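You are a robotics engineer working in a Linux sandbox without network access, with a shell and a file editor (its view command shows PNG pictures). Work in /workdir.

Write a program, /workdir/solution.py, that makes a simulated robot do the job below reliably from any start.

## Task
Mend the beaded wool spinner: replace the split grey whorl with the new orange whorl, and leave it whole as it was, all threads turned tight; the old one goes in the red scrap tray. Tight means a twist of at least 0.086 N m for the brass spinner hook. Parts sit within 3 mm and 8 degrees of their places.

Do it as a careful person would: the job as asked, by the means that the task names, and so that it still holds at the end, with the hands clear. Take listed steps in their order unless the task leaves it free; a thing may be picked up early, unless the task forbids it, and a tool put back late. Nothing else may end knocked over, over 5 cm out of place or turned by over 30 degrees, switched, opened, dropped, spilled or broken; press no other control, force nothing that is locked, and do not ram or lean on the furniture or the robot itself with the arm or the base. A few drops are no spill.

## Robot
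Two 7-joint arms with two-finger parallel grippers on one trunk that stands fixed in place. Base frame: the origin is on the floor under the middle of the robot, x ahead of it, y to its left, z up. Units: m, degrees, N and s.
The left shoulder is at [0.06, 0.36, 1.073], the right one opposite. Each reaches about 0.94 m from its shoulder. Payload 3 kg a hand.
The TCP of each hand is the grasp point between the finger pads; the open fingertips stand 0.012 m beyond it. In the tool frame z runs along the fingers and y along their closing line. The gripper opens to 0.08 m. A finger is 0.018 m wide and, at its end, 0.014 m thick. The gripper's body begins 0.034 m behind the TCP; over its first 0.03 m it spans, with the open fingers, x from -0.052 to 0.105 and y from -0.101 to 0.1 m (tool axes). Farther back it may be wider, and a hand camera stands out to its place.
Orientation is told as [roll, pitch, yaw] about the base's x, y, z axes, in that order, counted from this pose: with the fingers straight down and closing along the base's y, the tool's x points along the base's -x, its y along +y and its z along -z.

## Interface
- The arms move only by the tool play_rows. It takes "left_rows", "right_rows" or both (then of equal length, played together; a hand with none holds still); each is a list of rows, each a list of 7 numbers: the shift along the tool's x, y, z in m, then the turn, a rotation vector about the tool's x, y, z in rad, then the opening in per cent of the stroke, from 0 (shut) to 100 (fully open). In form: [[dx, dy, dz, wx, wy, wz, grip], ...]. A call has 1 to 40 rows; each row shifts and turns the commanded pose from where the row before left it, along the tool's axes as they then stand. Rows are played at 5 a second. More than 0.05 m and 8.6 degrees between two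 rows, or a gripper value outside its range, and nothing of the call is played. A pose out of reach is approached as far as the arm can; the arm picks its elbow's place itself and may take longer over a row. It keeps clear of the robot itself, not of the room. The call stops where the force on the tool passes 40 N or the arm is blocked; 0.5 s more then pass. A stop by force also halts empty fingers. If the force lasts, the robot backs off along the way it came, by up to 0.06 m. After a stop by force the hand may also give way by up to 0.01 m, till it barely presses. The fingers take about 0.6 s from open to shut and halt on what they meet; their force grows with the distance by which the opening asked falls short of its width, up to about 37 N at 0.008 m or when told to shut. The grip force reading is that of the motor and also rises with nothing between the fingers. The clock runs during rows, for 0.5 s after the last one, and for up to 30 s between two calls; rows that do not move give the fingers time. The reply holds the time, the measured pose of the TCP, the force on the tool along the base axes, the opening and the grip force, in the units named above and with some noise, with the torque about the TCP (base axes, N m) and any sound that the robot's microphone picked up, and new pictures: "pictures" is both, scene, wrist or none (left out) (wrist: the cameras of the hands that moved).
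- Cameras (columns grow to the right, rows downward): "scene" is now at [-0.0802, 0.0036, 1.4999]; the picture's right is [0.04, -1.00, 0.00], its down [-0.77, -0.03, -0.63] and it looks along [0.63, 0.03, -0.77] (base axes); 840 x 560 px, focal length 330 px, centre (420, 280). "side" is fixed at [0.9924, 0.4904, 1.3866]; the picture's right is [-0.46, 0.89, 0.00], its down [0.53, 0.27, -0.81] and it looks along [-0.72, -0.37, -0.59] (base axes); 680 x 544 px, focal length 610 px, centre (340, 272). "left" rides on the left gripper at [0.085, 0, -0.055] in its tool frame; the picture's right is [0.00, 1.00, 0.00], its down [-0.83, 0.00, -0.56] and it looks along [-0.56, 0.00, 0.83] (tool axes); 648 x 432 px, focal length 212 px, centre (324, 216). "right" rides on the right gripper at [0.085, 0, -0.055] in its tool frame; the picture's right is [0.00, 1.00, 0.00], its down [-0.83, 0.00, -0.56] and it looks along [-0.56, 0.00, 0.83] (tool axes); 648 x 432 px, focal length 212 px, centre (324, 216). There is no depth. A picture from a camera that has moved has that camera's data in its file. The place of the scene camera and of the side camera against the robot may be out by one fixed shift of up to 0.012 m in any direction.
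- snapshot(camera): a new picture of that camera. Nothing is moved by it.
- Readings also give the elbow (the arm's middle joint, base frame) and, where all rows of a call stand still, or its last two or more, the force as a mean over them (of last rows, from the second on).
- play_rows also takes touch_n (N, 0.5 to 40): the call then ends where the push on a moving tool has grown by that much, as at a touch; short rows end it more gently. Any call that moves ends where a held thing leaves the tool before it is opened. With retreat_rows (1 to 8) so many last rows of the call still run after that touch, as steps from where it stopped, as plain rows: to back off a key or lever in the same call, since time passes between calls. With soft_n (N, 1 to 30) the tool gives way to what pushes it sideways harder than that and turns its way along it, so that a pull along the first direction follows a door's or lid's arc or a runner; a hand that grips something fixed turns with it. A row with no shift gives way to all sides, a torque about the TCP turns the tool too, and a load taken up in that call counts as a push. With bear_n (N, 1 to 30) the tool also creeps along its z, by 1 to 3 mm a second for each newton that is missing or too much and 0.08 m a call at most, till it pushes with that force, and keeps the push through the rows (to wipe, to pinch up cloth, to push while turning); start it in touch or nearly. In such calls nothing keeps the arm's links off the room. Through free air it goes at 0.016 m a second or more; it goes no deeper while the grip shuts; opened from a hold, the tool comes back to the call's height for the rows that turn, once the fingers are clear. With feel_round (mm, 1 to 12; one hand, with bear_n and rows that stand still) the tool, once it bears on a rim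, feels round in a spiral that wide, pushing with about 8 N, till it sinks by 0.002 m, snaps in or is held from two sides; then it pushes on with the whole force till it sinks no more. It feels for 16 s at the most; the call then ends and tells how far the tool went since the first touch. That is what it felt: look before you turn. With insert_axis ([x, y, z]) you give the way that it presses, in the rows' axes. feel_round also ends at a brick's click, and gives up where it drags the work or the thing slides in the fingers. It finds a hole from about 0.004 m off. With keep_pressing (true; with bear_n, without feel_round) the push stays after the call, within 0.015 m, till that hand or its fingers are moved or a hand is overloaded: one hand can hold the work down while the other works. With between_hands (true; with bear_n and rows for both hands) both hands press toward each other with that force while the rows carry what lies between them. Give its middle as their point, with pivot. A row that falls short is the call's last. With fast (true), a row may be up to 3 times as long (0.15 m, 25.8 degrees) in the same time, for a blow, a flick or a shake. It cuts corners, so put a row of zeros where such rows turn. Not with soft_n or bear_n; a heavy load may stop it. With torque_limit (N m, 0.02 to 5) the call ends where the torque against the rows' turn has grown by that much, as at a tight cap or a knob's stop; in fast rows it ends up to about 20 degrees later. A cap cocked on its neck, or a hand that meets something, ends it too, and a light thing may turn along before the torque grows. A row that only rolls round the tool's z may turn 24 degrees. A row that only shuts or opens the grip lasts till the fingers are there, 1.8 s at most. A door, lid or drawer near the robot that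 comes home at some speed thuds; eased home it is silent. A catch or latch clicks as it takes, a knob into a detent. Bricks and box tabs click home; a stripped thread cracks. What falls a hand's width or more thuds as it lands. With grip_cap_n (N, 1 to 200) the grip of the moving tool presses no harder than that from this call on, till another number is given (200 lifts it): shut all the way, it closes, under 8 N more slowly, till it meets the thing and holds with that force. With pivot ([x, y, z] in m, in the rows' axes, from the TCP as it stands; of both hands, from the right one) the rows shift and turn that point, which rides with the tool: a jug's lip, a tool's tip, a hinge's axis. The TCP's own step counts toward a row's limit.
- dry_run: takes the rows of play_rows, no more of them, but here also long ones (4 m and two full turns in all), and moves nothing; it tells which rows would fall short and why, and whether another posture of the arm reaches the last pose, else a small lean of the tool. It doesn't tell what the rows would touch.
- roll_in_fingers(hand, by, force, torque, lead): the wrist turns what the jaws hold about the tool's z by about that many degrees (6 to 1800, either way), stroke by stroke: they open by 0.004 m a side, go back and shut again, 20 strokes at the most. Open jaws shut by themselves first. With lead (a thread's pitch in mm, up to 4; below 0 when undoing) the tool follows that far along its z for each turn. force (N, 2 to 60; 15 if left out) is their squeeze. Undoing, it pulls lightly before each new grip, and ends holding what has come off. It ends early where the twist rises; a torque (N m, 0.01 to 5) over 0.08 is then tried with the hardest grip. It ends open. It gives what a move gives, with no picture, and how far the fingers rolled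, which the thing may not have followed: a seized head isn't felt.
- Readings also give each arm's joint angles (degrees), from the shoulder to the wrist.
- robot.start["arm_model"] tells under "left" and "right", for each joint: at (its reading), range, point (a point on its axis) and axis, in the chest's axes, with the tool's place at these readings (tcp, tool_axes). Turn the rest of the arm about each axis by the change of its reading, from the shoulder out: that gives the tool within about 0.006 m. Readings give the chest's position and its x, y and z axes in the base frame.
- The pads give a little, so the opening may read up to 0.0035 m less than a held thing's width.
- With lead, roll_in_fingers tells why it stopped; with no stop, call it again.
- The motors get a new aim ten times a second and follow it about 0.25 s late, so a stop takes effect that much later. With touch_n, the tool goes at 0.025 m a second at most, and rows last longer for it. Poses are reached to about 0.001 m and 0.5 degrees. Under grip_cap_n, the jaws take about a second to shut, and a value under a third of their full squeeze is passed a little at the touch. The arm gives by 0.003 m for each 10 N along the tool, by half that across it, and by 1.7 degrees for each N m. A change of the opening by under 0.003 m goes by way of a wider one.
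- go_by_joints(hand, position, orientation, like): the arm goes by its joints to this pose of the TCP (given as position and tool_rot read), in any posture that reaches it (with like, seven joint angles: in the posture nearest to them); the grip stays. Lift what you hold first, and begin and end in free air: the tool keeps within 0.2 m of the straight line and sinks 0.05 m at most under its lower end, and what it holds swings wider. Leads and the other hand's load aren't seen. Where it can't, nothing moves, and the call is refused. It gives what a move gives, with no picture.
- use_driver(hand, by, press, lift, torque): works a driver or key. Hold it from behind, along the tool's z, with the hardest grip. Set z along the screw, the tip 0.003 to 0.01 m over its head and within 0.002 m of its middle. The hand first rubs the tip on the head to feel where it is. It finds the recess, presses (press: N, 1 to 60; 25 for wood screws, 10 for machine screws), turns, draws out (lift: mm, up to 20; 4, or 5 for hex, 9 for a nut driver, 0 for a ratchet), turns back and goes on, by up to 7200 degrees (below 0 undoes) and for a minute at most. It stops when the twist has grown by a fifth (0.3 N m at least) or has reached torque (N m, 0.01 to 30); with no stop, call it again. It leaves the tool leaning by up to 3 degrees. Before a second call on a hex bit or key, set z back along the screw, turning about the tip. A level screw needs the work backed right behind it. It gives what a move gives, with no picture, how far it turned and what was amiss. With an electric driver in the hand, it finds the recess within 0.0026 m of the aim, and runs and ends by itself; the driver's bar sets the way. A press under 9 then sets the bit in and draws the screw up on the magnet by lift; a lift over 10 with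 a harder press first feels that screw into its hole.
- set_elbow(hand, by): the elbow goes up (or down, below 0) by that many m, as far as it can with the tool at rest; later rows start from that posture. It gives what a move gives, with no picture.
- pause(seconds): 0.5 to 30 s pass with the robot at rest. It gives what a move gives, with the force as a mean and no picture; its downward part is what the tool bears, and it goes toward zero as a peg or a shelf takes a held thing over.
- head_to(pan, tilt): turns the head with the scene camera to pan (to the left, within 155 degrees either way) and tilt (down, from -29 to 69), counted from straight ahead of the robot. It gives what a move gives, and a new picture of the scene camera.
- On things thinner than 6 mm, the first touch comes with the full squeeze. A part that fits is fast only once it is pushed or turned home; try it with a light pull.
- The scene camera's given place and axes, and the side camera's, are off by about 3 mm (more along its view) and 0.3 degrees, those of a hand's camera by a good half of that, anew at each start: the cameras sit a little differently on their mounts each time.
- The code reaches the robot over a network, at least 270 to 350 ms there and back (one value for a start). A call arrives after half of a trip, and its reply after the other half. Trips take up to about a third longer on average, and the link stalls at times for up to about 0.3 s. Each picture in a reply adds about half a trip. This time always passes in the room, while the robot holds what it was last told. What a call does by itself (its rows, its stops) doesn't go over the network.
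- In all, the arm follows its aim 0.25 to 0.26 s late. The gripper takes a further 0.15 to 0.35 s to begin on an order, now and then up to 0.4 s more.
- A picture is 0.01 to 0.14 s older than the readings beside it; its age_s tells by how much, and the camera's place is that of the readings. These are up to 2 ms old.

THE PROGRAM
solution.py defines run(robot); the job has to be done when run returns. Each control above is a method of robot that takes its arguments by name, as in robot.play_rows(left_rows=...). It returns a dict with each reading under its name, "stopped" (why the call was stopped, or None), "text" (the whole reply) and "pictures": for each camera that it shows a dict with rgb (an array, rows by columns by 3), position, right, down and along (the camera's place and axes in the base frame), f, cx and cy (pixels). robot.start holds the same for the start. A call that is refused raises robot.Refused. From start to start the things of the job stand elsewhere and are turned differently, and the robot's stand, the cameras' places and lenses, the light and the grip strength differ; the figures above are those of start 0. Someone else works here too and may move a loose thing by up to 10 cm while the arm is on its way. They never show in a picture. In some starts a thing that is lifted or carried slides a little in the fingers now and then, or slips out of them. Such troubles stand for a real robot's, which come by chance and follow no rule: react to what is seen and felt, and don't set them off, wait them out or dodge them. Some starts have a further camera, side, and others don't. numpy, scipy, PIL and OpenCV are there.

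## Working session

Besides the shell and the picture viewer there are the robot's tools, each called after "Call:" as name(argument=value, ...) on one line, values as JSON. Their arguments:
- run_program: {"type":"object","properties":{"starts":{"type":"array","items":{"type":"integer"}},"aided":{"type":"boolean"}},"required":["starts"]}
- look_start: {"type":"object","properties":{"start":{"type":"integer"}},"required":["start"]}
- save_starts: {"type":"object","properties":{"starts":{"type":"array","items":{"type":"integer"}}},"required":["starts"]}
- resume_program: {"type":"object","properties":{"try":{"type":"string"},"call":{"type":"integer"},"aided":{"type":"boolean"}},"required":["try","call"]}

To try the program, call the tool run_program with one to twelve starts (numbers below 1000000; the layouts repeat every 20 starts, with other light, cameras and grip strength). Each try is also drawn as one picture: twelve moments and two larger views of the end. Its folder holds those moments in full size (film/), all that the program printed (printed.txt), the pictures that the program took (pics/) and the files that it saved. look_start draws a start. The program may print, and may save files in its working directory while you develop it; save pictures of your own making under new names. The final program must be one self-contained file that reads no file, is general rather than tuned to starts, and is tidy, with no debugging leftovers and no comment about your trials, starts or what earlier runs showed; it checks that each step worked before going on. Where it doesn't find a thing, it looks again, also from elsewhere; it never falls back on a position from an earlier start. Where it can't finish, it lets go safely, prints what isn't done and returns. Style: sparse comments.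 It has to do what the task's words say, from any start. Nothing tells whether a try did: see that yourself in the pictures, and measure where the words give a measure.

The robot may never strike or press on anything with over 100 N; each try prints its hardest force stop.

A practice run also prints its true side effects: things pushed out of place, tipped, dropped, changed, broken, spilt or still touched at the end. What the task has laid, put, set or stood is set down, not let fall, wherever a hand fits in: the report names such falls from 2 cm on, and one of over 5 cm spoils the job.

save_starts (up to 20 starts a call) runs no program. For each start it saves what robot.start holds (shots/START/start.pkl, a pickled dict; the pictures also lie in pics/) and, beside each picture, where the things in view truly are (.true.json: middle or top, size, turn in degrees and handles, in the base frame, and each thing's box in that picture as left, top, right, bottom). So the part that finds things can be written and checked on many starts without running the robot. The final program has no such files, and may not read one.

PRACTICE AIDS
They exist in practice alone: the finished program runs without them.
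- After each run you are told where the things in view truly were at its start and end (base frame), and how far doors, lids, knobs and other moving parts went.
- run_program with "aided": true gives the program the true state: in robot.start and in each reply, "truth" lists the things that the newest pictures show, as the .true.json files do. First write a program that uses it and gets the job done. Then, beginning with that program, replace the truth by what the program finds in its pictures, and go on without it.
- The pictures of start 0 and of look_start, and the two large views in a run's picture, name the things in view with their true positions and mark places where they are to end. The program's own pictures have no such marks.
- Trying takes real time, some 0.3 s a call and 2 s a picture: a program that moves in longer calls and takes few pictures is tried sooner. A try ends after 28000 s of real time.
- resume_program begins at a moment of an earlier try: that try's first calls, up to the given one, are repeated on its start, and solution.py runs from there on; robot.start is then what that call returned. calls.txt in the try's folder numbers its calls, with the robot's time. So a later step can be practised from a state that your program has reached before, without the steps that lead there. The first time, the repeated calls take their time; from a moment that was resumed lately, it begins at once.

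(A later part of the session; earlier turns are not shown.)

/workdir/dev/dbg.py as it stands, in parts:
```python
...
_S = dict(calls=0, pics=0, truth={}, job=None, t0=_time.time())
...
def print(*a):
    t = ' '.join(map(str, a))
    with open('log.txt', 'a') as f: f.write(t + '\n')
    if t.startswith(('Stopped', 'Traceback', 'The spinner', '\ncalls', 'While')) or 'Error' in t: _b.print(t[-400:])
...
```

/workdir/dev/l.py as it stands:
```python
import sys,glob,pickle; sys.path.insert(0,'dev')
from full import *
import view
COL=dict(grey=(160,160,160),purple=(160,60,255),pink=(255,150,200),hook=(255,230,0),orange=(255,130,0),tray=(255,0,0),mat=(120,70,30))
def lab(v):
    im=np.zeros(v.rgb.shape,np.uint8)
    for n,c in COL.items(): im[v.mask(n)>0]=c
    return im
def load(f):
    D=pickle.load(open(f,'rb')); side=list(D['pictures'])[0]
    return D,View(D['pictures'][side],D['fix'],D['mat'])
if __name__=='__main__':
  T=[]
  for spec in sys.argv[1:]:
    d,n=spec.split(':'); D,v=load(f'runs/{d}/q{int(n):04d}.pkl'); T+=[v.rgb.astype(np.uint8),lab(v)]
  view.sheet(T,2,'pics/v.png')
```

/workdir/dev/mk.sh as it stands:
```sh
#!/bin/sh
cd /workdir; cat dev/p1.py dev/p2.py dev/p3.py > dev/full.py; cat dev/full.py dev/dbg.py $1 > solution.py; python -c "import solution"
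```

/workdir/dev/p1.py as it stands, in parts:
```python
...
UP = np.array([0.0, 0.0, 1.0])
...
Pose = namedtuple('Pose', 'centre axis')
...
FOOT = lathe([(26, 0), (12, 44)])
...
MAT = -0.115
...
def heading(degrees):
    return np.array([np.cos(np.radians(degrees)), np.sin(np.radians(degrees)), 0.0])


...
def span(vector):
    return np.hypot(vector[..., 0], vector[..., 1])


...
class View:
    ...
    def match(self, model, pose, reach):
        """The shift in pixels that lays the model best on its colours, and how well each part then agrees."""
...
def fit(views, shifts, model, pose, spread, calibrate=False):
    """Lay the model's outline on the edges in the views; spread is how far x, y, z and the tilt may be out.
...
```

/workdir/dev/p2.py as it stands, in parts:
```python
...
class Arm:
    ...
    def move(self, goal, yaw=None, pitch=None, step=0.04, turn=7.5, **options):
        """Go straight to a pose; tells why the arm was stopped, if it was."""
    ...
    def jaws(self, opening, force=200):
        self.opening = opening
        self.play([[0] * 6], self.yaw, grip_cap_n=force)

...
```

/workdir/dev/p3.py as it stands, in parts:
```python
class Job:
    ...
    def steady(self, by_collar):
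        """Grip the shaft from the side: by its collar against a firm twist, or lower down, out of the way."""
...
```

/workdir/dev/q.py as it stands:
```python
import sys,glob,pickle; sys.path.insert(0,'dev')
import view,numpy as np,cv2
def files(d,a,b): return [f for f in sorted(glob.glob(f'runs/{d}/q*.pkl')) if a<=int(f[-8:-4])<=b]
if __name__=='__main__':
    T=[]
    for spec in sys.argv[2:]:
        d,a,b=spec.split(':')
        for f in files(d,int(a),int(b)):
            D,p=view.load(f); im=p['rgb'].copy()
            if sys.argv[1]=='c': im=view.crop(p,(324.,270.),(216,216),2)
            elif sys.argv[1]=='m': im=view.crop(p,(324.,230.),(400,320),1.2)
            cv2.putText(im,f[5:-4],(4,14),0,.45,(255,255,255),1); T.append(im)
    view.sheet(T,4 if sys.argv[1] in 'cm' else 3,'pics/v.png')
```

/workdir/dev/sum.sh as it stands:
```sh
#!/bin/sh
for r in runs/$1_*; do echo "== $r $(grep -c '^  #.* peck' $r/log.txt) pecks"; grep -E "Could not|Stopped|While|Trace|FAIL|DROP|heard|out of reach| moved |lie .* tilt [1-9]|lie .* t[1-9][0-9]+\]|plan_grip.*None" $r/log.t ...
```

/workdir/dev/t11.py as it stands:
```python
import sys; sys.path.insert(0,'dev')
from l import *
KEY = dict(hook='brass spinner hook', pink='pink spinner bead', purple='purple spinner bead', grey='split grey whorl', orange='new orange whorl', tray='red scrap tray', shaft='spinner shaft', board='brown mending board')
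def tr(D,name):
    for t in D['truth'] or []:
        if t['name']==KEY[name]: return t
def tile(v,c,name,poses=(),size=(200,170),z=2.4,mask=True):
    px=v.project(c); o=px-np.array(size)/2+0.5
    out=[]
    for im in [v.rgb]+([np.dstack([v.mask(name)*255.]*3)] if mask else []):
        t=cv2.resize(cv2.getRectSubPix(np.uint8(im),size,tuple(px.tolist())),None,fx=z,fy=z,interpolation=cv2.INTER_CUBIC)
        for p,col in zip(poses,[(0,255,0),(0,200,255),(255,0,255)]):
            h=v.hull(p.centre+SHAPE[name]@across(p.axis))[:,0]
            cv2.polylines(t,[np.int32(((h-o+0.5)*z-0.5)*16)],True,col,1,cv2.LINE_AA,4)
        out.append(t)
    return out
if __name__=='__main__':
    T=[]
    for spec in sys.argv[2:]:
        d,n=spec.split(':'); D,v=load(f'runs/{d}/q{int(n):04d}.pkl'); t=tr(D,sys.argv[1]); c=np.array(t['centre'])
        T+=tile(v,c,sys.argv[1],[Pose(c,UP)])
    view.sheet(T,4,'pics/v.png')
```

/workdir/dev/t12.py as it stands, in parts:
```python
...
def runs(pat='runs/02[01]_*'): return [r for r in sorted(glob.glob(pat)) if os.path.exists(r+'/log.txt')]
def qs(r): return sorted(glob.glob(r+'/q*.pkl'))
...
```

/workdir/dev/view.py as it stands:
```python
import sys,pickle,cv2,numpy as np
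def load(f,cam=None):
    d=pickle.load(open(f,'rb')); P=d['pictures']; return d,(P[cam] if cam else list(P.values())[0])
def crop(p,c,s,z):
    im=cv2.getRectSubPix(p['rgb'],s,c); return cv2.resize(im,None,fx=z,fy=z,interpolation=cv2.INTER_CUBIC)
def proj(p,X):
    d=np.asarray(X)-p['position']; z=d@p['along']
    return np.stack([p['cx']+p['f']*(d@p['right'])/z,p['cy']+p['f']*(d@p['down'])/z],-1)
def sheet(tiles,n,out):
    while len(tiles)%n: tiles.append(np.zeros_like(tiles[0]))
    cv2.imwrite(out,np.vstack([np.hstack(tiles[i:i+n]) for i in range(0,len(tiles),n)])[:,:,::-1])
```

```bash
cd /workdir; cat > dev/inject.py <<'E'

_go = Job.go
def _dropping_go(self, goal, yaw=None, pitch=None, **options):
    rng = _S.setdefault('rng', np.random.default_rng(int(abs(self.collar[0] * 1e7 + self.collar[1] * 1e9)) if self.collar is not None else 0))
    w = self.worker; done = _S.setdefault('dropped', [])
    if self.held and len(done) < 4 and self.held not in done and max(w.aim[2], goal[2]) > 0.9 and rng.random() < 0.17:
        t = rng.random(); y = w.yaw if yaw is None else yaw; p = w.pitch if pitch is None else pitch
        w.move(w.aim + t * (goal - w.aim), w.yaw + t * (y - w.yaw), w.pitch + t * (p - w.pitch))
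        done.append(self.held); print(f"#{_S['calls']} DROP {self.held} at {w.position - self.collar} stack {self.stack}")
        w.jaws(w.width + 0.006); w.jaws(0)
    return _go(self, goal, yaw, pitch, **options)
Job.go = _dropping_go
E
sh dev/mk.sh dev/inject.py
```

```text
(no output)
```

Call:
run_program(starts=[110,111,113,114,115,116], aided=true)

```text
start 110: the program ran to its end; ended at 957 s after 539 calls; force stops 0; side effects: sp split was dropped, not set down; picture: runs/030_start110/film.png
truly, at the start (base frame, m): new orange whorl middle [0.595, 0.012, 0.756], turned -175.0 degrees; purple spinner bead middle [0.602, 0.112, 0.884], turned -135.0 degrees; pink spinner bead middle [0.602, 0.112, 0.898], turned -135.0 degrees; brass spinner hook middle [0.602, 0.112, 0.92], turned -135.0 degrees; split grey whorl middle [0.602, 0.112, 0.87], turned -135.0 degrees; red scrap tray inside top [0.696, 0.163, 0.752], turned -135.0 degrees; spinner shaft middle [0.602, 0.112, 0.83], turned -135.0 degrees; red scrap tray middle [0.696, 0.163, 0.759], turned -135.0 degrees; brown mending board middle [0.606, 0.115, 0.766], turned -135.0 degrees; yellow beaded t-shirt middle [0.883, 0.379, 0.762], its own corners (two of the hem, then the upper outer ends) [[0.811, 0.386, 0.756], [0.836, 0.407, 0.741], [0.865, 0.356, 0.741], [0.918, 0.49, 0.741]], the middle of its top edge [0.919, 0.366, 0.744], 23% lying open
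truly, at the end (base frame, m): new orange whorl middle [0.604, 0.11, 0.87], turned -169.0 degrees; purple spinner bead middle [0.603, 0.111, 0.884], turned 136.0 degrees; pink spinner bead middle [0.603, 0.111, 0.898], turned 78.0 degrees; brass spinner hook middle [0.604, 0.111, 0.92], turned -30.0 degrees; split grey whorl middle [0.689, 0.168, 0.759], turned 179.0 degrees; red scrap tray inside top [0.698, 0.163, 0.752], turned -135.0 degrees; spinner shaft middle [0.603, 0.111, 0.83], turned -140.0 degrees; red scrap tray middle [0.698, 0.163, 0.759], turned -135.0 degrees; brown mending board middle [0.607, 0.114, 0.766], turned -135.0 degrees; yellow beaded t-shirt middle [0.883, 0.379, 0.762], its own corners (two of the hem, then the upper outer ends) [[0.811, 0.386, 0.756], [0.836, 0.407, 0.741], [0.865, 0.356, 0.741], [0.918, 0.49, 0.741]], the middle of its top edge [0.919, 0.366, 0.744], 23% lying open
The spinner is mended.

calls 539 pics 113 sim 956.3 real 973

start 111: the program ran to its end; ended at 418 s after 236 calls; force stops 0; side effects: none; picture: runs/030_start111/film.png
truly, at the start (base frame, m): new orange whorl middle [0.618, 0.049, 0.755], turned 35.0 degrees; purple spinner bead middle [0.602, 0.112, 0.884], turned -135.0 degrees; pink spinner bead middle [0.602, 0.112, 0.898], turned -135.0 degrees; brass spinner hook middle [0.602, 0.112, 0.92], turned -135.0 degrees; split grey whorl middle [0.602, 0.112, 0.87], turned -135.0 degrees; red scrap tray inside top [0.666, 0.171, 0.752], turned 55.0 degrees; spinner shaft middle [0.602, 0.112, 0.83], turned -135.0 degrees; brown mending board middle [0.606, 0.115, 0.766], turned -135.0 degrees
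truly, at the end (base frame, m): new orange whorl middle [0.618, 0.051, 0.755], turned 35.0 degrees; purple spinner bead middle [0.666, 0.171, 0.773], turned -152.0 degrees; pink spinner bead middle [0.547, 0.031, 0.755], turned 89.0 degrees; brass spinner hook middle [0.643, 0.163, 0.775], turned 110.0 degrees; split grey whorl middle [0.665, 0.171, 0.759], turned -155.0 degrees; red scrap tray inside top [0.666, 0.172, 0.752], turned 55.0 degrees; spinner shaft middle [0.601, 0.112, 0.83], turned -131.0 degrees; brown mending board middle [0.606, 0.117, 0.766], turned -135.0 degrees; red scrap tray middle [0.666, 0.172, 0.759], turned 55.0 degrees
Stopped: the split grey whorl was not found. Not done: lay the grey whorl in the tray; put on the new orange whorl; put on the purple bead; put on the pink bead; screw on the hook; tighten the hook; stand the spinner upright; see that the grey whorl lies in the tray.

calls 236 pics 57 sim 417.3 real 454

start 113: the program ran to its end; ended at 922 s after 504 calls; force stops 0; side effects: none; picture: runs/030_start113/film.png
truly, at the start (base frame, m): new orange whorl middle [0.453, 0.054, 0.756], turned 79.0 degrees; purple spinner bead middle [0.567, 0.076, 0.884], turned -135.0 degrees; pink spinner bead middle [0.567, 0.076, 0.898], turned -135.0 degrees; brass spinner hook middle [0.567, 0.076, 0.92], turned -135.0 degrees; split grey whorl middle [0.567, 0.076, 0.87], turned -135.0 degrees; red scrap tray inside top [0.66, 0.127, 0.752], turned -135.0 degrees; spinner shaft middle [0.567, 0.076, 0.83], turned -135.0 degrees
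truly, at the end (base frame, m): new orange whorl middle [0.568, 0.073, 0.87], turned 121.0 degrees; purple spinner bead middle [0.578, 0.056, 0.883], turned -49.0 degrees; pink spinner bead middle [0.569, 0.073, 0.884], turned -72.0 degrees; brass spinner hook middle [0.556, 0.038, 0.763], turned 97.0 degrees; split grey whorl middle [0.66, 0.125, 0.759], turned -60.0 degrees; red scrap tray inside top [0.66, 0.126, 0.752], turned -135.0 degrees; spinner shaft middle [0.568, 0.074, 0.83], turned -130.0 degrees; brown mending board middle [0.571, 0.079, 0.766], turned -135.0 degrees; red scrap tray middle [0.66, 0.126, 0.759], turned -135.0 degrees; yellow beaded t-shirt middle [0.848, 0.344, 0.762], its own corners (two of the hem, then the upper outer ends) [[0.776, 0.351, 0.756], [0.801, 0.371, 0.741], [0.83, 0.321, 0.741], [0.883, 0.454, 0.741]], the middle of its top edge [0.884, 0.33, 0.744], 23% lying open
Stopped: could not put on the pink bead. Not done: put on the pink bead; screw on the hook; tighten the hook; stand the spinner upright; see that the grey whorl lies in the tray.

calls 504 pics 117 sim 921.4 real 737

start 114: the program ran to its end; ended at 4127 s after 2484 calls; force stops 0; side effects: sp split was dropped, not set down; picture: runs/030_start114/film.png
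truly, at the start (base frame, m): new orange whorl middle [0.509, 0.037, 0.755], turned 31.0 degrees; purple spinner bead middle [0.602, 0.041, 0.884], turned -135.0 degrees; pink spinner bead middle [0.602, 0.041, 0.898], turned -135.0 degrees; brass spinner hook middle [0.602, 0.041, 0.92], turned -135.0 degrees; split grey whorl middle [0.602, 0.041, 0.87], turned -135.0 degrees; red scrap tray inside top [0.696, 0.092, 0.752], turned -135.0 degrees; spinner shaft middle [0.602, 0.041, 0.83], turned -135.0 degrees
truly, at the end (base frame, m): new orange whorl middle [0.602, 0.041, 0.87], turned 8.0 degrees; purple spinner bead middle [0.619, -0.055, 0.755], turned 138.0 degrees; pink spinner bead middle [0.602, 0.042, 0.884], turned 79.0 degrees; brass spinner hook middle [0.565, -0.056, 0.763], turned 88.0 degrees; split grey whorl middle [0.696, 0.091, 0.759], turned 118.0 degrees; red scrap tray inside top [0.695, 0.092, 0.752], turned -135.0 degrees; spinner shaft middle [0.602, 0.041, 0.83], turned -149.0 degrees; brown mending board middle [0.605, 0.045, 0.766], turned -135.0 degrees; red scrap tray middle [0.695, 0.092, 0.759], turned -135.0 degrees; yellow beaded t-shirt middle [0.883, 0.308, 0.762], its own corners (two of the hem, then the upper outer ends) [[0.811, 0.315, 0.756], [0.836, 0.336, 0.741], [0.865, 0.285, 0.741], [0.918, 0.419, 0.741]], the middle of its top edge [0.919, 0.295, 0.744], 23% lying open
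Stopped: could not put on the pink bead. Not done: put on the pink bead; screw on the hook; tighten the hook; stand the spinner upright; see that the grey whorl lies in the tray.

calls 2484 pics 367 sim 4126.7 real 3399

start 115: the program ran to its end; ended at 336 s after 205 calls; force stops 0; side effects: sp shaft was pushed out of place; picture: runs/030_start115/film.png
truly, at the start (base frame, m): new orange whorl middle [0.45, 0.039, 0.755], turned -4.0 degrees; purple spinner bead middle [0.567, 0.076, 0.884], turned -135.0 degrees; pink spinner bead middle [0.567, 0.076, 0.898], turned -135.0 degrees; brass spinner hook middle [0.567, 0.076, 0.92], turned -135.0 degrees; split grey whorl middle [0.567, 0.076, 0.87], turned -135.0 degrees; red scrap tray inside top [0.648, 0.107, 0.752], turned 50.0 degrees; spinner shaft middle [0.567, 0.076, 0.83], turned -135.0 degrees; brown mending board middle [0.571, 0.08, 0.766], turned -135.0 degrees; red scrap tray middle [0.648, 0.107, 0.759], turned 50.0 degrees
truly, at the end (base frame, m): new orange whorl middle [0.45, 0.037, 0.755], turned -4.0 degrees; purple spinner bead middle [0.537, -0.009, 0.884], turned -127.0 degrees; pink spinner bead middle [0.537, -0.009, 0.898], turned -123.0 degrees; brass spinner hook middle [0.537, -0.009, 0.926], turned 70.0 degrees; split grey whorl middle [0.537, -0.009, 0.87], turned -128.0 degrees; red scrap tray inside top [0.647, 0.105, 0.752], turned 50.0 degrees; spinner shaft middle [0.537, -0.009, 0.83], turned -153.0 degrees; brown mending board middle [0.57, 0.078, 0.766], turned -135.0 degrees; red scrap tray middle [0.647, 0.105, 0.759], turned 50.0 degrees
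Stopped: the split grey whorl was not found. Not done: lay the grey whorl in the tray; put on the new orange whorl; put on the purple bead; put on the pink bead; screw on the hook; tighten the hook; stand the spinner upright; see that the grey whorl lies in the tray.

calls 205 pics 49 sim 335.7 real 401

start 116: the program ran to its end; ended at 643 s after 340 calls; force stops 0; side effects: none; picture: runs/030_start116/film.png
truly, at the start (base frame, m): new orange whorl middle [0.518, 0.058, 0.755], turned -123.0 degrees; purple spinner bead middle [0.602, 0.112, 0.884], turned -135.0 degrees; pink spinner bead middle [0.602, 0.112, 0.898], turned -135.0 degrees; brass spinner hook middle [0.602, 0.112, 0.92], turned -135.0 degrees; split grey whorl middle [0.602, 0.112, 0.87], turned -135.0 degrees; red scrap tray inside top [0.696, 0.163, 0.752], turned -135.0 degrees; spinner shaft middle [0.602, 0.112, 0.83], turned -135.0 degrees
truly, at the end (base frame, m): new orange whorl middle [0.597, 0.112, 0.87], turned -120.0 degrees; purple spinner bead middle [0.617, 0.165, 0.755], turned -129.0 degrees; pink spinner bead middle [0.633, 0.216, 0.755], turned 110.0 degrees; brass spinner hook middle [0.569, 0.015, 0.763], turned 76.0 degrees; split grey whorl middle [0.692, 0.163, 0.759], turned -57.0 degrees; red scrap tray inside top [0.694, 0.163, 0.752], turned -135.0 degrees
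Stopped: could not put on the purple bead. Not done: put on the purple bead; put on the pink bead; screw on the hook; tighten the hook; stand the spinner upright; see that the grey whorl lies in the tray.

calls 340 pics 80 sim 642.6 real 575
```

```bash
cd /workdir; dev/sum.sh 030 170 16; sed -n '/> unscrew/,/> bring(pink/p' runs/030_start115/log.txt | cut -c1-210 | tail -32
```

```text
== runs/030_start110 4 pecks
#148 DROP pink at [-0.0615 -0.0182  0.0983] stack ['grey', 'purple']
  !! #149 t267.1 play_rows ['heard: thud']
Could not take off the pink bead: it is no longer in the fingers. Trying again.
  !! #154 pink moved [0.603 0.11  0.898] -> [0.542 0.093 0.755] tilt 0
#170 DROP purple at [-0.0477 -0.0157  0.0987] stack ['grey']
Could not take off the purple bead: it is no longer in the fingers. Trying again.
  !! #176 pink moved [0.542 0.093 0.755] -> [0.52  0.089 0.755] tilt 0
  !! #176 purple moved [0.602 0.112 0.884] -> [0.513 0.13  0.755] tilt 180
#195 DROP grey at [0.0358 0.0196 0.0978] stack []
  !! #196 t345.6 play_rows ['heard: thud']
Could not lay the grey whorl in the tray: it is no longer in the fingers. Trying again.
  !! #201 grey moved [0.603 0.111 0.87 ] -> [0.689 0.168 0.759] tilt 0
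#226 DROP orange at [ 0.0138 -0.0141  0.0982] stack []
Could not put on the new orange whorl: it is no longer in the fingers. Trying again.
Could not put on the new orange whorl: it is no longer in the fingers. Trying again.
  !! #253 orange moved [0.675 0.028 0.754] -> [0.694 0.011 0.747] tilt 0
== runs/030_start111 0 pecks
#122 DROP hook at [-0.002 -0.001  0.077] stack ['grey', 'purple', 'pink']
Could not take off the brass hook: it is no longer in the fingers. Trying again.
  !! #128 hook moved [0.599 0.109 0.934] -> [0.581 0.089 0.885] tilt 92
  !! #144 hook moved [0.581 0.089 0.885] -> [0.584 0.095 0.885] tilt 92
  !! #186 purple moved [0.603 0.109 0.884] -> [0.664 0.171 0.904] tilt 2
  !! #190 hook moved [0.641 0.164 0.906] -> [0.644 0.163 0.827] tilt 91
  !! #190 purple moved [0.664 0.171 0.904] -> [0.666 0.171 0.825] tilt 2
  !! #198 hook moved [0.644 0.163 0.827] -> [0.643 0.163 0.775] tilt 90
  !! #198 purple moved [0.666 0.171 0.825] -> [0.666 0.171 0.773] tilt 0
Stopped: the split grey whorl was not found. Not done: lay the grey whorl in the tray; put on the new orange whorl; put on the purple bead; put on the pink bead; screw on
== runs/030_start113 2 pecks
#128 DROP hook at [-0.0129 -0.0388  0.0985] stack ['grey', 'purple', 'pink']
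  !! #129 t238.4 play_rows ['heard: thud']
Could not take off the brass hook: it is no longer in the fingers. Trying again.
  !! #134 hook moved [0.569 0.074 0.935] -> [0.556 0.038 0.763] tilt 0
#152 DROP pink at [0.0002 0.0002 0.0755] stack ['grey', 'purple']
Could not take off the pink bead: it is no longer in the fingers. Trying again.
#272 DROP orange at [ 0.0005 -0.0004  0.097 ] stack []
  !! #273 t501.2 play_rows ['heard: thud']
Could not put on the new orange whorl: it is no longer in the fingers. Trying again.
  !! #278 orange moved [0.454 0.052 0.755] -> [ 0.731 -0.095  0.747] tilt 0
#348 DROP purple at [ 0.007  -0.0103  0.098 ] stack ['orange']
Could not put on the purple bead: it is no longer in the fingers. Trying again.
Could not put on the purple bead: it is no longer where it was seen. Trying again.
Could not put on the purple bead: it is no longer where it was seen. Trying again.
  !! #426 purple moved [0.574 0.064 0.884] -> [0.578 0.057 0.884] tilt 0
Could not put on the pink bead: the hand was stopped (stopped in row 2 (left hand): the force on the tool changed by as much as was asked; the commanded pose now lies on 
== runs/030_start114 129 pecks
#205 DROP grey at [0.0953 0.0508 0.0829] stack []
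  !! #206 t380.3 play_rows ['heard: thud']
Could not lay the grey whorl in the tray: it is no longer in the fingers. Trying again.
#276 DROP purple at [ 0.0064 -0.0195  0.0963] stack ['orange']
Could not put on the purple bead: it is no longer in the fingers. Trying again.
  !! #327 t586.9 play_rows ['heard: thud']
  !! #329 purple moved [0.61  0.02  0.884] -> [ 0.621 -0.055  0.755] tilt 180
#430 DROP pink at [ 0.0088 -0.0161  0.0946] stack ['orange', 'purple']
Could not put on the pink bead: it is no longer in the fingers. Trying again.
Could not put on the pink bead: it does not stay where it is put. Trying again.
Could not put on the pink bead: it does not stay where it is put. Trying again.
Could not put on the pink bead: it does not stay where it is put. Trying again.
Could not put on the pink bead: it does not stay where it is put. Trying again.
Could not put on the pink bead: it does not stay where it is put. Trying again.
Could not put on the pink bead: it does not stay where it is put. Trying again.
Could not put on the pink bead: it does not stay where it is put. Trying again.
== runs/030_start115 0 pecks
#124 DROP hook at [ 0.0004 -0.0021  0.0835] stack ['grey', 'purple', 'pink']
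Could not take off the brass hook: it is no longer in the fingers. Trying again.
#149 DROP pink at [-0.03   -0.0821  0.098 ] stack ['grey', 'purple']
Could not take off the pink bead: it is no longer in the fingers. Trying again.
  !! #155 pink moved [0.567 0.074 0.898] -> [ 0.537 -0.009  0.898] tilt 0
  !! #155 purple moved [0.567 0.074 0.884] -> [ 0.537 -0.009  0.884] tilt 0
  !! #155 grey moved [0.567 0.074 0.87 ] -> [ 0.537 -0.009  0.87 ] tilt 0
  !! #155 shaft moved [0.567 0.074 0.83 ] -> [ 0.537 -0.009  0.83 ] tilt 0
Stopped: the split grey whorl was not found. Not done: lay the grey whorl in the tray; put on the new orange whorl; put on the purple bead; put on the pink bead; screw on
== runs/030_start116 1 pecks
#121 DROP hook at [-0.0303 -0.0958  0.0043] stack ['grey', 'purple', 'pink']
  !! #122 t226.6 play_rows ['heard: thud']
Could not take off the brass hook: it is no longer in the fingers. Trying again.
  !! #128 hook moved [0.6   0.109 0.934] -> [0.57  0.015 0.763] tilt 0
#146 DROP pink at [ 0.0337  0.1054 -0.0314] stack ['grey', 'purple']
Could not take off the pink bead: it is no longer in the fingers. Trying again.
  !! #153 pink moved [0.598 0.111 0.898] -> [0.634 0.216 0.755] tilt 0
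#173 DROP purple at [0.0179 0.0539 0.1618] stack ['grey']
  !! #174 t309.2 play_rows ['heard: thud']
Could not take off the purple bead: it is no longer in the fingers. Trying again.
  #254 plan_grip(purple,P([0.6156 0.1637 0.7541] [0. 0.])) -> None 
  #255 plan_grip(purple,P([0.6156 0.1637 0.7541] [0. 0.])) -> None 
Could not put on the purple bead: there is no room for the hand. Trying again.
  #260 plan_grip(purple,P([0.6166 0.1647 0.7541] [0. 0.])) -> None 
  #261 plan_grip(purple,P([0.6166 0.1647 0.7541] [0. 0.])) -> None 
Could not put on the purple bead: there is no room for the hand. Trying again.
#25 t38.3 > unscrew(hook,P([0.5674 0.0758 0.9124] [0.  0.1]))
  #32 steady() -> None p [0.5671 0.0758 0.8527] w 0.0188 F [-0.2, 0.4, 0.9]
  #37 sight(hook,-146.3391) -> P([0.5672 0.0734 0.9123] [-0.  0.]) [hook [0.567, 0.074, 0.92] y-136.0 t1] collar [0.5676 0.0755]
  #44 stroke([0.5672 0.0734 0.9123],-146.3391,90) -> None yaw -56.3 p [0.5675 0.0735 0.9196] w 0.0169 F [-0.9, 0.2, 0.2] M [0.02, -0.06, -0.01]
  #54 steady() -> None p [0.5678 0.0759 0.8301] w 0.0076 F [-0.6, 1.3, 0.1]
  #60 sight(hook,-221.2797) -> P([0.5681 0.0729 0.9129] [-0.  0.]) [hook [0.568, 0.073, 0.92] y-45.0 t1] collar [0.5671 0.0753]
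  #67 stroke([0.5681 0.0729 0.9129],-221.2797,288) -> None yaw 66.7 p [0.5688 0.0727 0.9212] w 0.0174 F [-1.7, 0.3, -0.1] M [-0.04, 0.05, 0.03]
  #72 stroke([0.5681 0.0729 0.9137],-221.2797,288) -> None yaw 66.7 p [0.5679 0.0723 0.9217] w 0.0173 F [-1.4, 0.5, -0.3] M [0.08, 0.06, 0.01]
  #77 stroke([0.5681 0.0729 0.9145],-221.2797,288) -> None yaw 66.7 p [0.5682 0.0733 0.9223] w 0.0172 F [-1.6, 0.1, -0.2] M [0.05, -0.01, 0.0]
  #81 stroke([0.5681 0.0729 0.9153],-221.2797,288) -> None yaw 66.7 p [0.568  0.073  0.9234] w 0.0172 F [-1.5, 0.1, -1.5] M [0.01, -0.03, -0.04]
  #87 sight(hook,-221.2797) -> P([0.5677 0.0733 0.9157] [0.1 0. ]) [hook [0.567, 0.074, 0.923] y26.0 t1] collar [0.5672 0.0748]
  #95 stroke([0.5677 0.0733 0.9157],-221.2797,288) -> None yaw 66.7 p [0.5677 0.073  0.924 ] w 0.0171 F [0.5, -0.2, -1.0] M [0.02, 0.0, 0.02]
  #100 stroke([0.5677 0.0733 0.9165],-221.2797,288) -> None yaw 66.7 p [0.5677 0.074  0.9246] w 0.0172 F [-0.2, 1.1, 0.4] M [0.05, -0.04, -0.01]
  #104 stroke([0.5677 0.0733 0.9173],-221.2797,288) -> None yaw 66.7 p [0.5682 0.0733 0.9258] w 0.0171 F [-1.8, 1.0, -0.4] M [0.04, -0.04, -0.04]
  ## #106 stop left stopped in row 5 (left hand): the force on the tool changed  p [0.568, 0.0737, 0.9271] rot [0.1, -0.2, 66.4] F_tool [0.2 0.9 0.3] M_tool [ 0.   -0.    0.02] collar_tool [-0.0005  0.001   0.0
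  #110 comes_off() -> False z 0.927 holder [0.5673 0.0756 0.8304] F [-0.1, -0.3, 0.6]
  #116 stroke([0.5677 0.0733 0.9181],-221.2797,288) -> None yaw 66.7 p [0.5671 0.0729 0.9262] w 0.0172 F [-0.2, -0.5, -0.6] M [-0.02, 0.0, -0.01]
  #118 comes_off() -> True z 0.9332 holder [0.5673 0.0747 0.8304] F [-0.1, 0.0, -0.8]
  !! #119 hook moved [0.567 0.074 0.923] -> [0.567 0.074 0.934] tilt 0
  #119 note_grasp(hook,P([0.5671 0.0737 0.9262] [0. 0.])) -> None [hook [0.567, 0.074, 0.934] y96.0 t0] grasp [-0.3367 -0.      6.9666] lp 0.0 w 0.0169
#123 t219.4 > park()
#124 DROP hook at [ 0.0004 -0.0021  0.0835] stack ['grey', 'purple', 'pink']
Could not take off the brass hook: it is no longer in the fingers. Trying again.
#128 t225.8 > bring(hook,park,is_off)
  !! #130 hook moved [0.567 0.074 0.934] -> [0.567 0.074 0.926] tilt 0
  #132 survey {'orange': [0.448, 0.035], 'hook': [0.81, 0.448]} tray ([0.6471 0.1057 0.7593],51) spots 313 seen ['orange', 'hook']
#132 t229.4 > bring(pink,park,is_off)
```

```bash
cd /workdir; sed -n '/DROP hook/,/> scrap/p' runs/030_start111/log.txt | grep -v "##" | cut -c1-200 | head -22; sed -n '/DROP orange/,/> bring(purple/p' runs/030_start110/log.txt | grep -v "##" | cut -c1-200 | head -22;  python dev/l.py 030_start115:130 030_start115:132; cp pics/v.png pics/a.png; python dev/q.py m 030_start111:127:131 030_start111:142:146 030_start113:349:358 030_start114:277:286
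```

```text
#122 DROP hook at [-0.002 -0.001  0.077] stack ['grey', 'purple', 'pink']
Could not take off the brass hook: it is no longer in the fingers. Trying again.
#126 t227.0 > bring(hook,park,is_off)
  !! #128 hook moved [0.599 0.109 0.934] -> [0.581 0.089 0.885] tilt 92
  #130 survey {'orange': [0.619, 0.047]} tray ([0.668  0.1723 0.7588],57) spots 319 seen ['orange']
  #134 survey {'orange': [0.617, 0.05], 'hook': [0.484, 0.031]} tray ([0.6644 0.1721 0.7588],54) spots 231 seen ['orange', 'hook']
#134 t242.6 > bring(pink,park,is_off)
  #138 sight(pink,None) -> P([0.5981 0.1095 0.8975] [0. 0.]) [pink [0.599, 0.11, 0.898] y-133.0 t2] collar [0.6015 0.1125]
#138 t250.0 > draw_off(pink,P([0.5981 0.1095 0.8975] [0. 0.]))
  !! #144 hook moved [0.581 0.089 0.885] -> [0.584 0.095 0.885] tilt 92
  #144 note_grasp(pink,P([0.5981 0.1095 0.8975] [0. 0.])) -> None [pink [0.603, 0.109, 0.901] y-121.0 t1] grasp [1.3469 0.     8.2311] lp -0.1 w 0.0175
#145 t261.6 > park()
  !! #149 in hand pink off [ 3.7  0.1 -2.8] tilt 1 pitch -0 w 0.0173
  #159 survey {'orange': [0.617, 0.049], 'hook': [0.925, 0.294], 'pink': [0.547, 0.03]} tray ([0.6669 0.1715 0.7588],54) spots 283 seen ['orange', 'pink', 'hook']
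#159 t292.9 > bring(purple,park,is_off)
  #163 sight(purple,None) -> None [purple [0.602, 0.11, 0.884] y-131.0 t2] collar [0.6015 0.1125]
  #167 survey {'orange': [0.617, 0.049], 'hook': [0.924, 0.294], 'pink': [0.547, 0.03], 'purple': [0.702, 0.113]} tray ([0.6649 0.1711 0.7588],54) spots 278 seen ['orange', 'purple', 'pink', 'hook']
#167 t304.5 > bring(grey,scrap,is_scrapped)
  #171 sight(grey,None) -> P([0.6018 0.1099 0.8693] [-0.1 -0.1]) [grey [0.602, 0.111, 0.87] y-136.0 t2] collar [0.6011 0.112 ]
#171 t311.9 > draw_off(grey,P([0.6018 0.1099 0.8693] [-0.1 -0.1]))
  #181 note_grasp(grey,P([0.6018 0.1099 0.8693] [-0.1 -0.1])) -> None [grey [0.603, 0.109, 0.87] y-137.0 t2] grasp [0.5076 0.     8.611 ] lp -0.2 w 0.0522
#182 t331.0 > scrap()
#226 DROP orange at [ 0.0138 -0.0141  0.0982] stack []
Could not put on the new orange whorl: it is no longer in the fingers. Trying again.
#230 t402.7 > bring(orange,thread_on,is_seated)
  #234 survey {'hook': [0.531, 0.037], 'pink': [0.519, 0.089], 'purple': [0.513, 0.131], 'grey': [0.692, 0.164], 'orange': [0.671, 0.03]} tray ([0.697  0.1613 0.7585],45) spots 283 seen ['grey', 'oran
#234 t406.3 > pick_up(orange,P([0.6709 0.0301 0.7545] [0. 0.]))
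  #234 plan_grip(orange,P([0.6709 0.0301 0.7545] [0. 0.])) -> (70.0000,-6,0.0682,[ 0.0008 -0.      0.0078]) 
  #248 note_grasp(orange,P([0.6738 0.0273 0.7537] [ 0.  -0.1])) -> None [orange [0.675, 0.028, 0.754] y-156.0 t19] grasp [0.9135 0.     9.1255] lp -5.8 w 0.0524
  !! #249 t433.1 play_rows ['stopped in row 3 (left hand): the held thing left the tool; the commanded pose is now the measured one']
Could not put on the new orange whorl: it is no longer in the fingers. Trying again.
#250 t435.1 > bring(orange,thread_on,is_seated)
  !! #253 orange moved [0.675 0.028 0.754] -> [0.694 0.011 0.747] tilt 0
  #255 survey {'hook': [0.532, 0.038], 'pink': [0.52, 0.089], 'purple': [0.514, 0.13], 'grey': [0.691, 0.176], 'orange': [0.692, 0.008]} tray ([0.6999 0.1638 0.7585],45) spots 306 seen ['grey', 'orang
#255 t441.7 > pick_up(orange,P([0.6917 0.008  0.7545] [0. 0.]))
  #255 plan_grip(orange,P([0.6917 0.008  0.7545] [0. 0.])) -> (-30.0000,0,0.0682,[-0.    -0.     0.007]) 
Could not put on the new orange whorl: the hand met something on the way. Trying again.
#263 t460.4 > bring(orange,thread_on,is_seated)
  #268 survey {'hook': [0.53, 0.038], 'pink': [0.518, 0.089], 'purple': [0.513, 0.131], 'grey': [0.694, 0.164], 'orange': [0.692, 0.016]} tray ([0.6972 0.1631 0.7585],45) spots 283 seen ['grey', 'oran
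#268 t467.2 > pick_up(orange,P([0.6917 0.016  0.7545] [0. 0.]))
  #268 plan_grip(orange,P([0.6917 0.016  0.7545] [0. 0.])) -> (-60.0000,0,0.0682,[-0.    -0.     0.007]) 
  #280 note_grasp(orange,P([0.6941 0.0106 0.7469] [-0.  0.])) -> None [orange [0.694, 0.011, 0.747] y-163.0 t0] grasp [-0.1095  0.      7.3275] lp 0.1 w 0.052
#281 t488.9 > thread_on()
  #286 sight(pin,-56.6636,0.1293) -> P([0.6038 0.11   0.9114] [0. 0.]) [shaft [0.603, 0.11, 0.83] y-131.0 t0] collar [0.6036 0.1103] grasp [-0.1529  0.      7.5994]
```

View /workdir/pics/a.png

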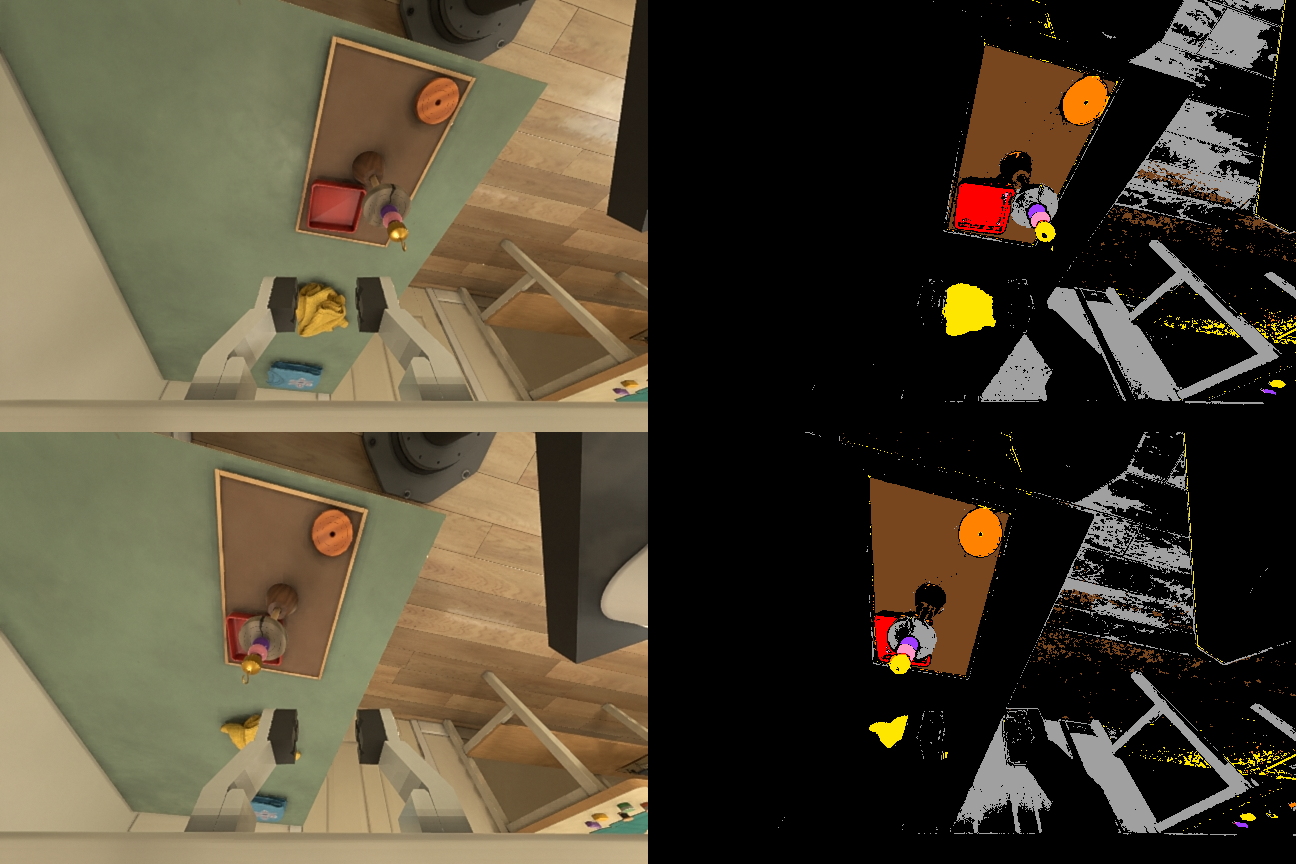

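View /workdir/pics/v.png

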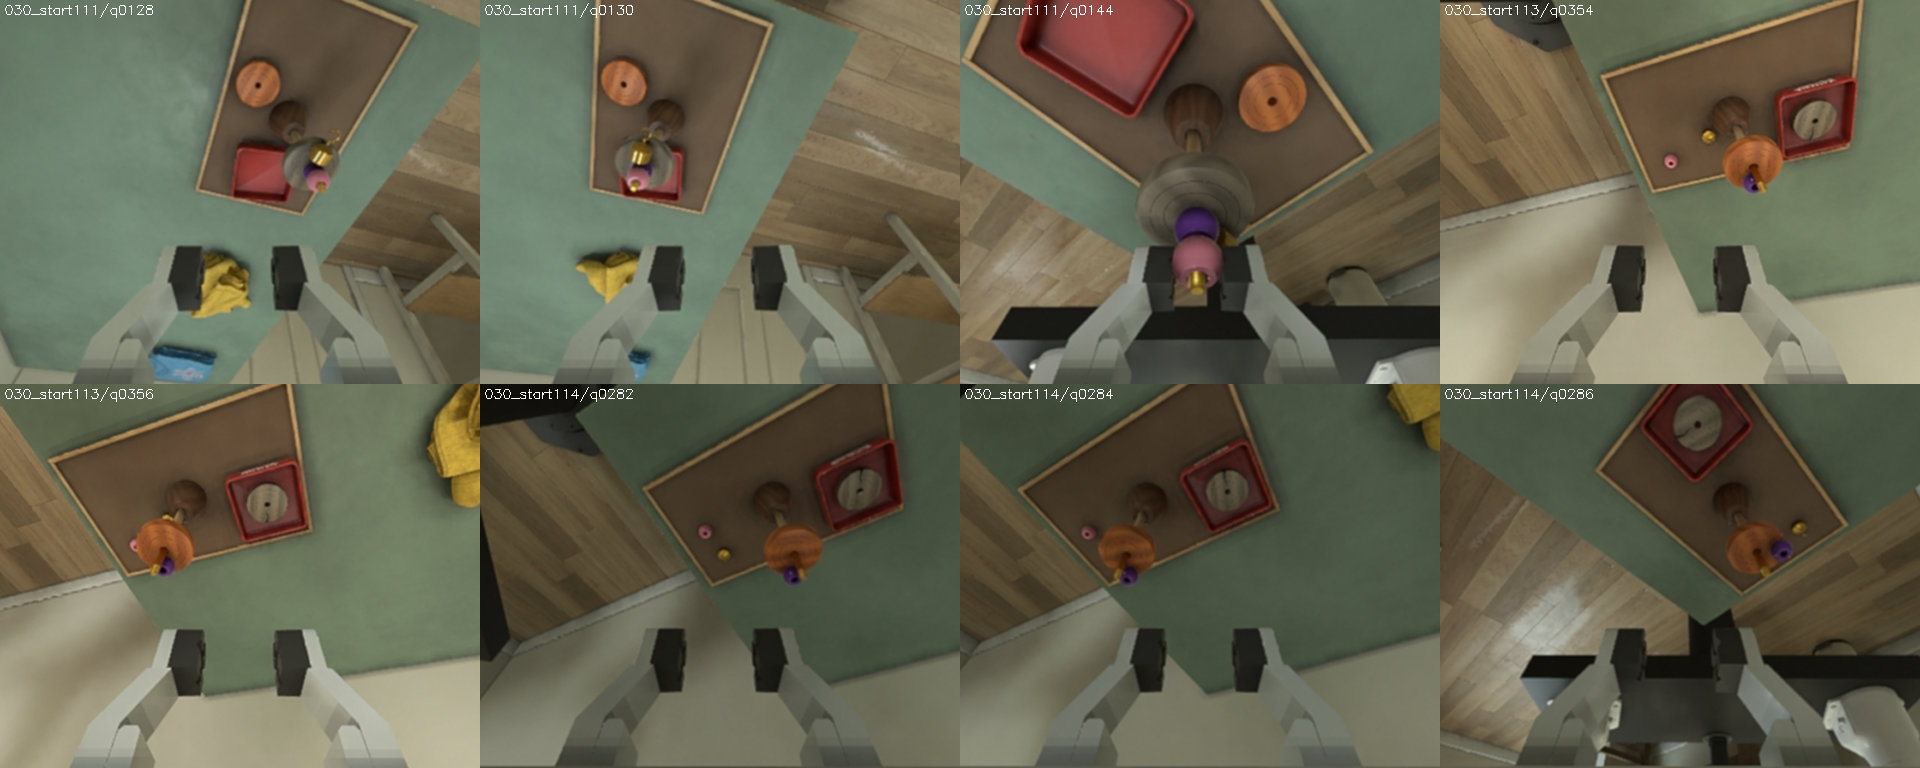

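```bash
cd /workdir; cat > dev/t22.py <<'E'
import sys,re,os; sys.path.insert(0,'dev')
from l import *
from t12 import runs,qs,tr
rng=np.random.default_rng(0); S={}
for r in runs('runs/028_*')[::2]:
    Q=qs(r); nums=[int(q[-8:-4]) for q in Q]; steady=False
    for l in open(r+'/log.txt'):
        if 'steady()' in l: steady=True
        if '> park' in l or '> straighten' in l: steady=False
        m=re.match(r'  #(\d+) sight\((\w+).*collar \[\s*(\S+)\s+(\S+?)\s*\]',l)
        if not m: continue
        i=nums.index(int(m[1])); DV=[load(q) for q in Q[i-1:i+1]]; V=[v for _,v in DV]; D=DV[-1][0]
        c=np.array([float(m[3]),float(m[4]),D['collar'][2]+MAT]); out=[]
        for off in (0,0.003,0.006,0.01,0.016):
            p,share,_=fit(V,np.zeros((2,2)),[('foot',FOOT)],Pose(c+off*heading(rng.uniform(0,360)),UP),(0.005,0.005,0.0002,0.001)); out+=[share,span(p.centre-c)*1e3]
        S.setdefault((m[2],steady),[]).append(out)
for k,a in S.items():
    a=np.array(a); print(k,len(a),' | '.join(f'{a[:,2*i].min():.2f}-{np.median(a[:,2*i]):.2f}-{a[:,2*i].max():.2f} e{np.median(a[:,2*i+1]):.1f} bad{np.sum((a[:,2*i]>.45)&(a[:,2*i+1]>3))}' for i in range(5)))
E
python dev/t22.py
```

```text
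('hook', False) 16 0.48-0.64-0.78 e0.0 bad0 | 0.48-0.64-0.77 e0.0 bad0 | 0.38-0.63-0.78 e0.1 bad0 | 0.11-0.16-0.22 e6.8 bad0 | 0.07-0.13-0.16 e15.8 bad0
('hook', True) 40 0.16-0.50-0.76 e0.1 bad0 | 0.16-0.49-0.75 e0.1 bad0 | 0.08-0.29-0.76 e1.0 bad0 | 0.09-0.16-0.27 e9.1 bad0 | 0.07-0.14-0.25 e16.4 bad0
('pink', False) 11 0.48-0.66-0.79 e0.0 bad0 | 0.48-0.66-0.79 e0.0 bad0 | 0.27-0.60-0.78 e0.1 bad0 | 0.15-0.19-0.23 e9.0 bad0 | 0.09-0.12-0.20 e16.4 bad0
('purple', False) 11 0.37-0.66-0.78 e0.1 bad0 | 0.36-0.66-0.79 e0.0 bad0 | 0.16-0.67-0.77 e0.1 bad0 | 0.12-0.17-0.23 e8.4 bad0 | 0.06-0.12-0.17 e15.4 bad0
('grey', False) 6 0.53-0.61-0.76 e0.0 bad0 | 0.54-0.62-0.76 e0.0 bad0 | 0.27-0.63-0.77 e0.1 bad0 | 0.11-0.16-0.41 e8.4 bad0 | 0.11-0.13-0.18 e14.3 bad0
('pin', False) 16 0.42-0.59-0.79 e0.0 bad0 | 0.42-0.58-0.80 e0.1 bad0 | 0.16-0.51-0.80 e0.2 bad0 | 0.06-0.12-0.21 e8.3 bad0 | 0.07-0.12-0.16 e15.7 bad0
('orange', False) 6 0.54-0.67-0.73 e0.0 bad0 | 0.55-0.68-0.74 e0.0 bad0 | 0.52-0.67-0.74 e0.1 bad0 | 0.12-0.17-0.21 e6.6 bad0 | 0.09-0.14-0.18 e15.2 bad0
('pin', True) 5 0.22-0.34-0.35 e0.9 bad0 | 0.23-0.35-0.38 e1.0 bad0 | 0.15-0.16-0.23 e5.3 bad0 | 0.14-0.19-0.22 e11.4 bad0 | 0.12-0.14-0.18 e15.2 bad0
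```

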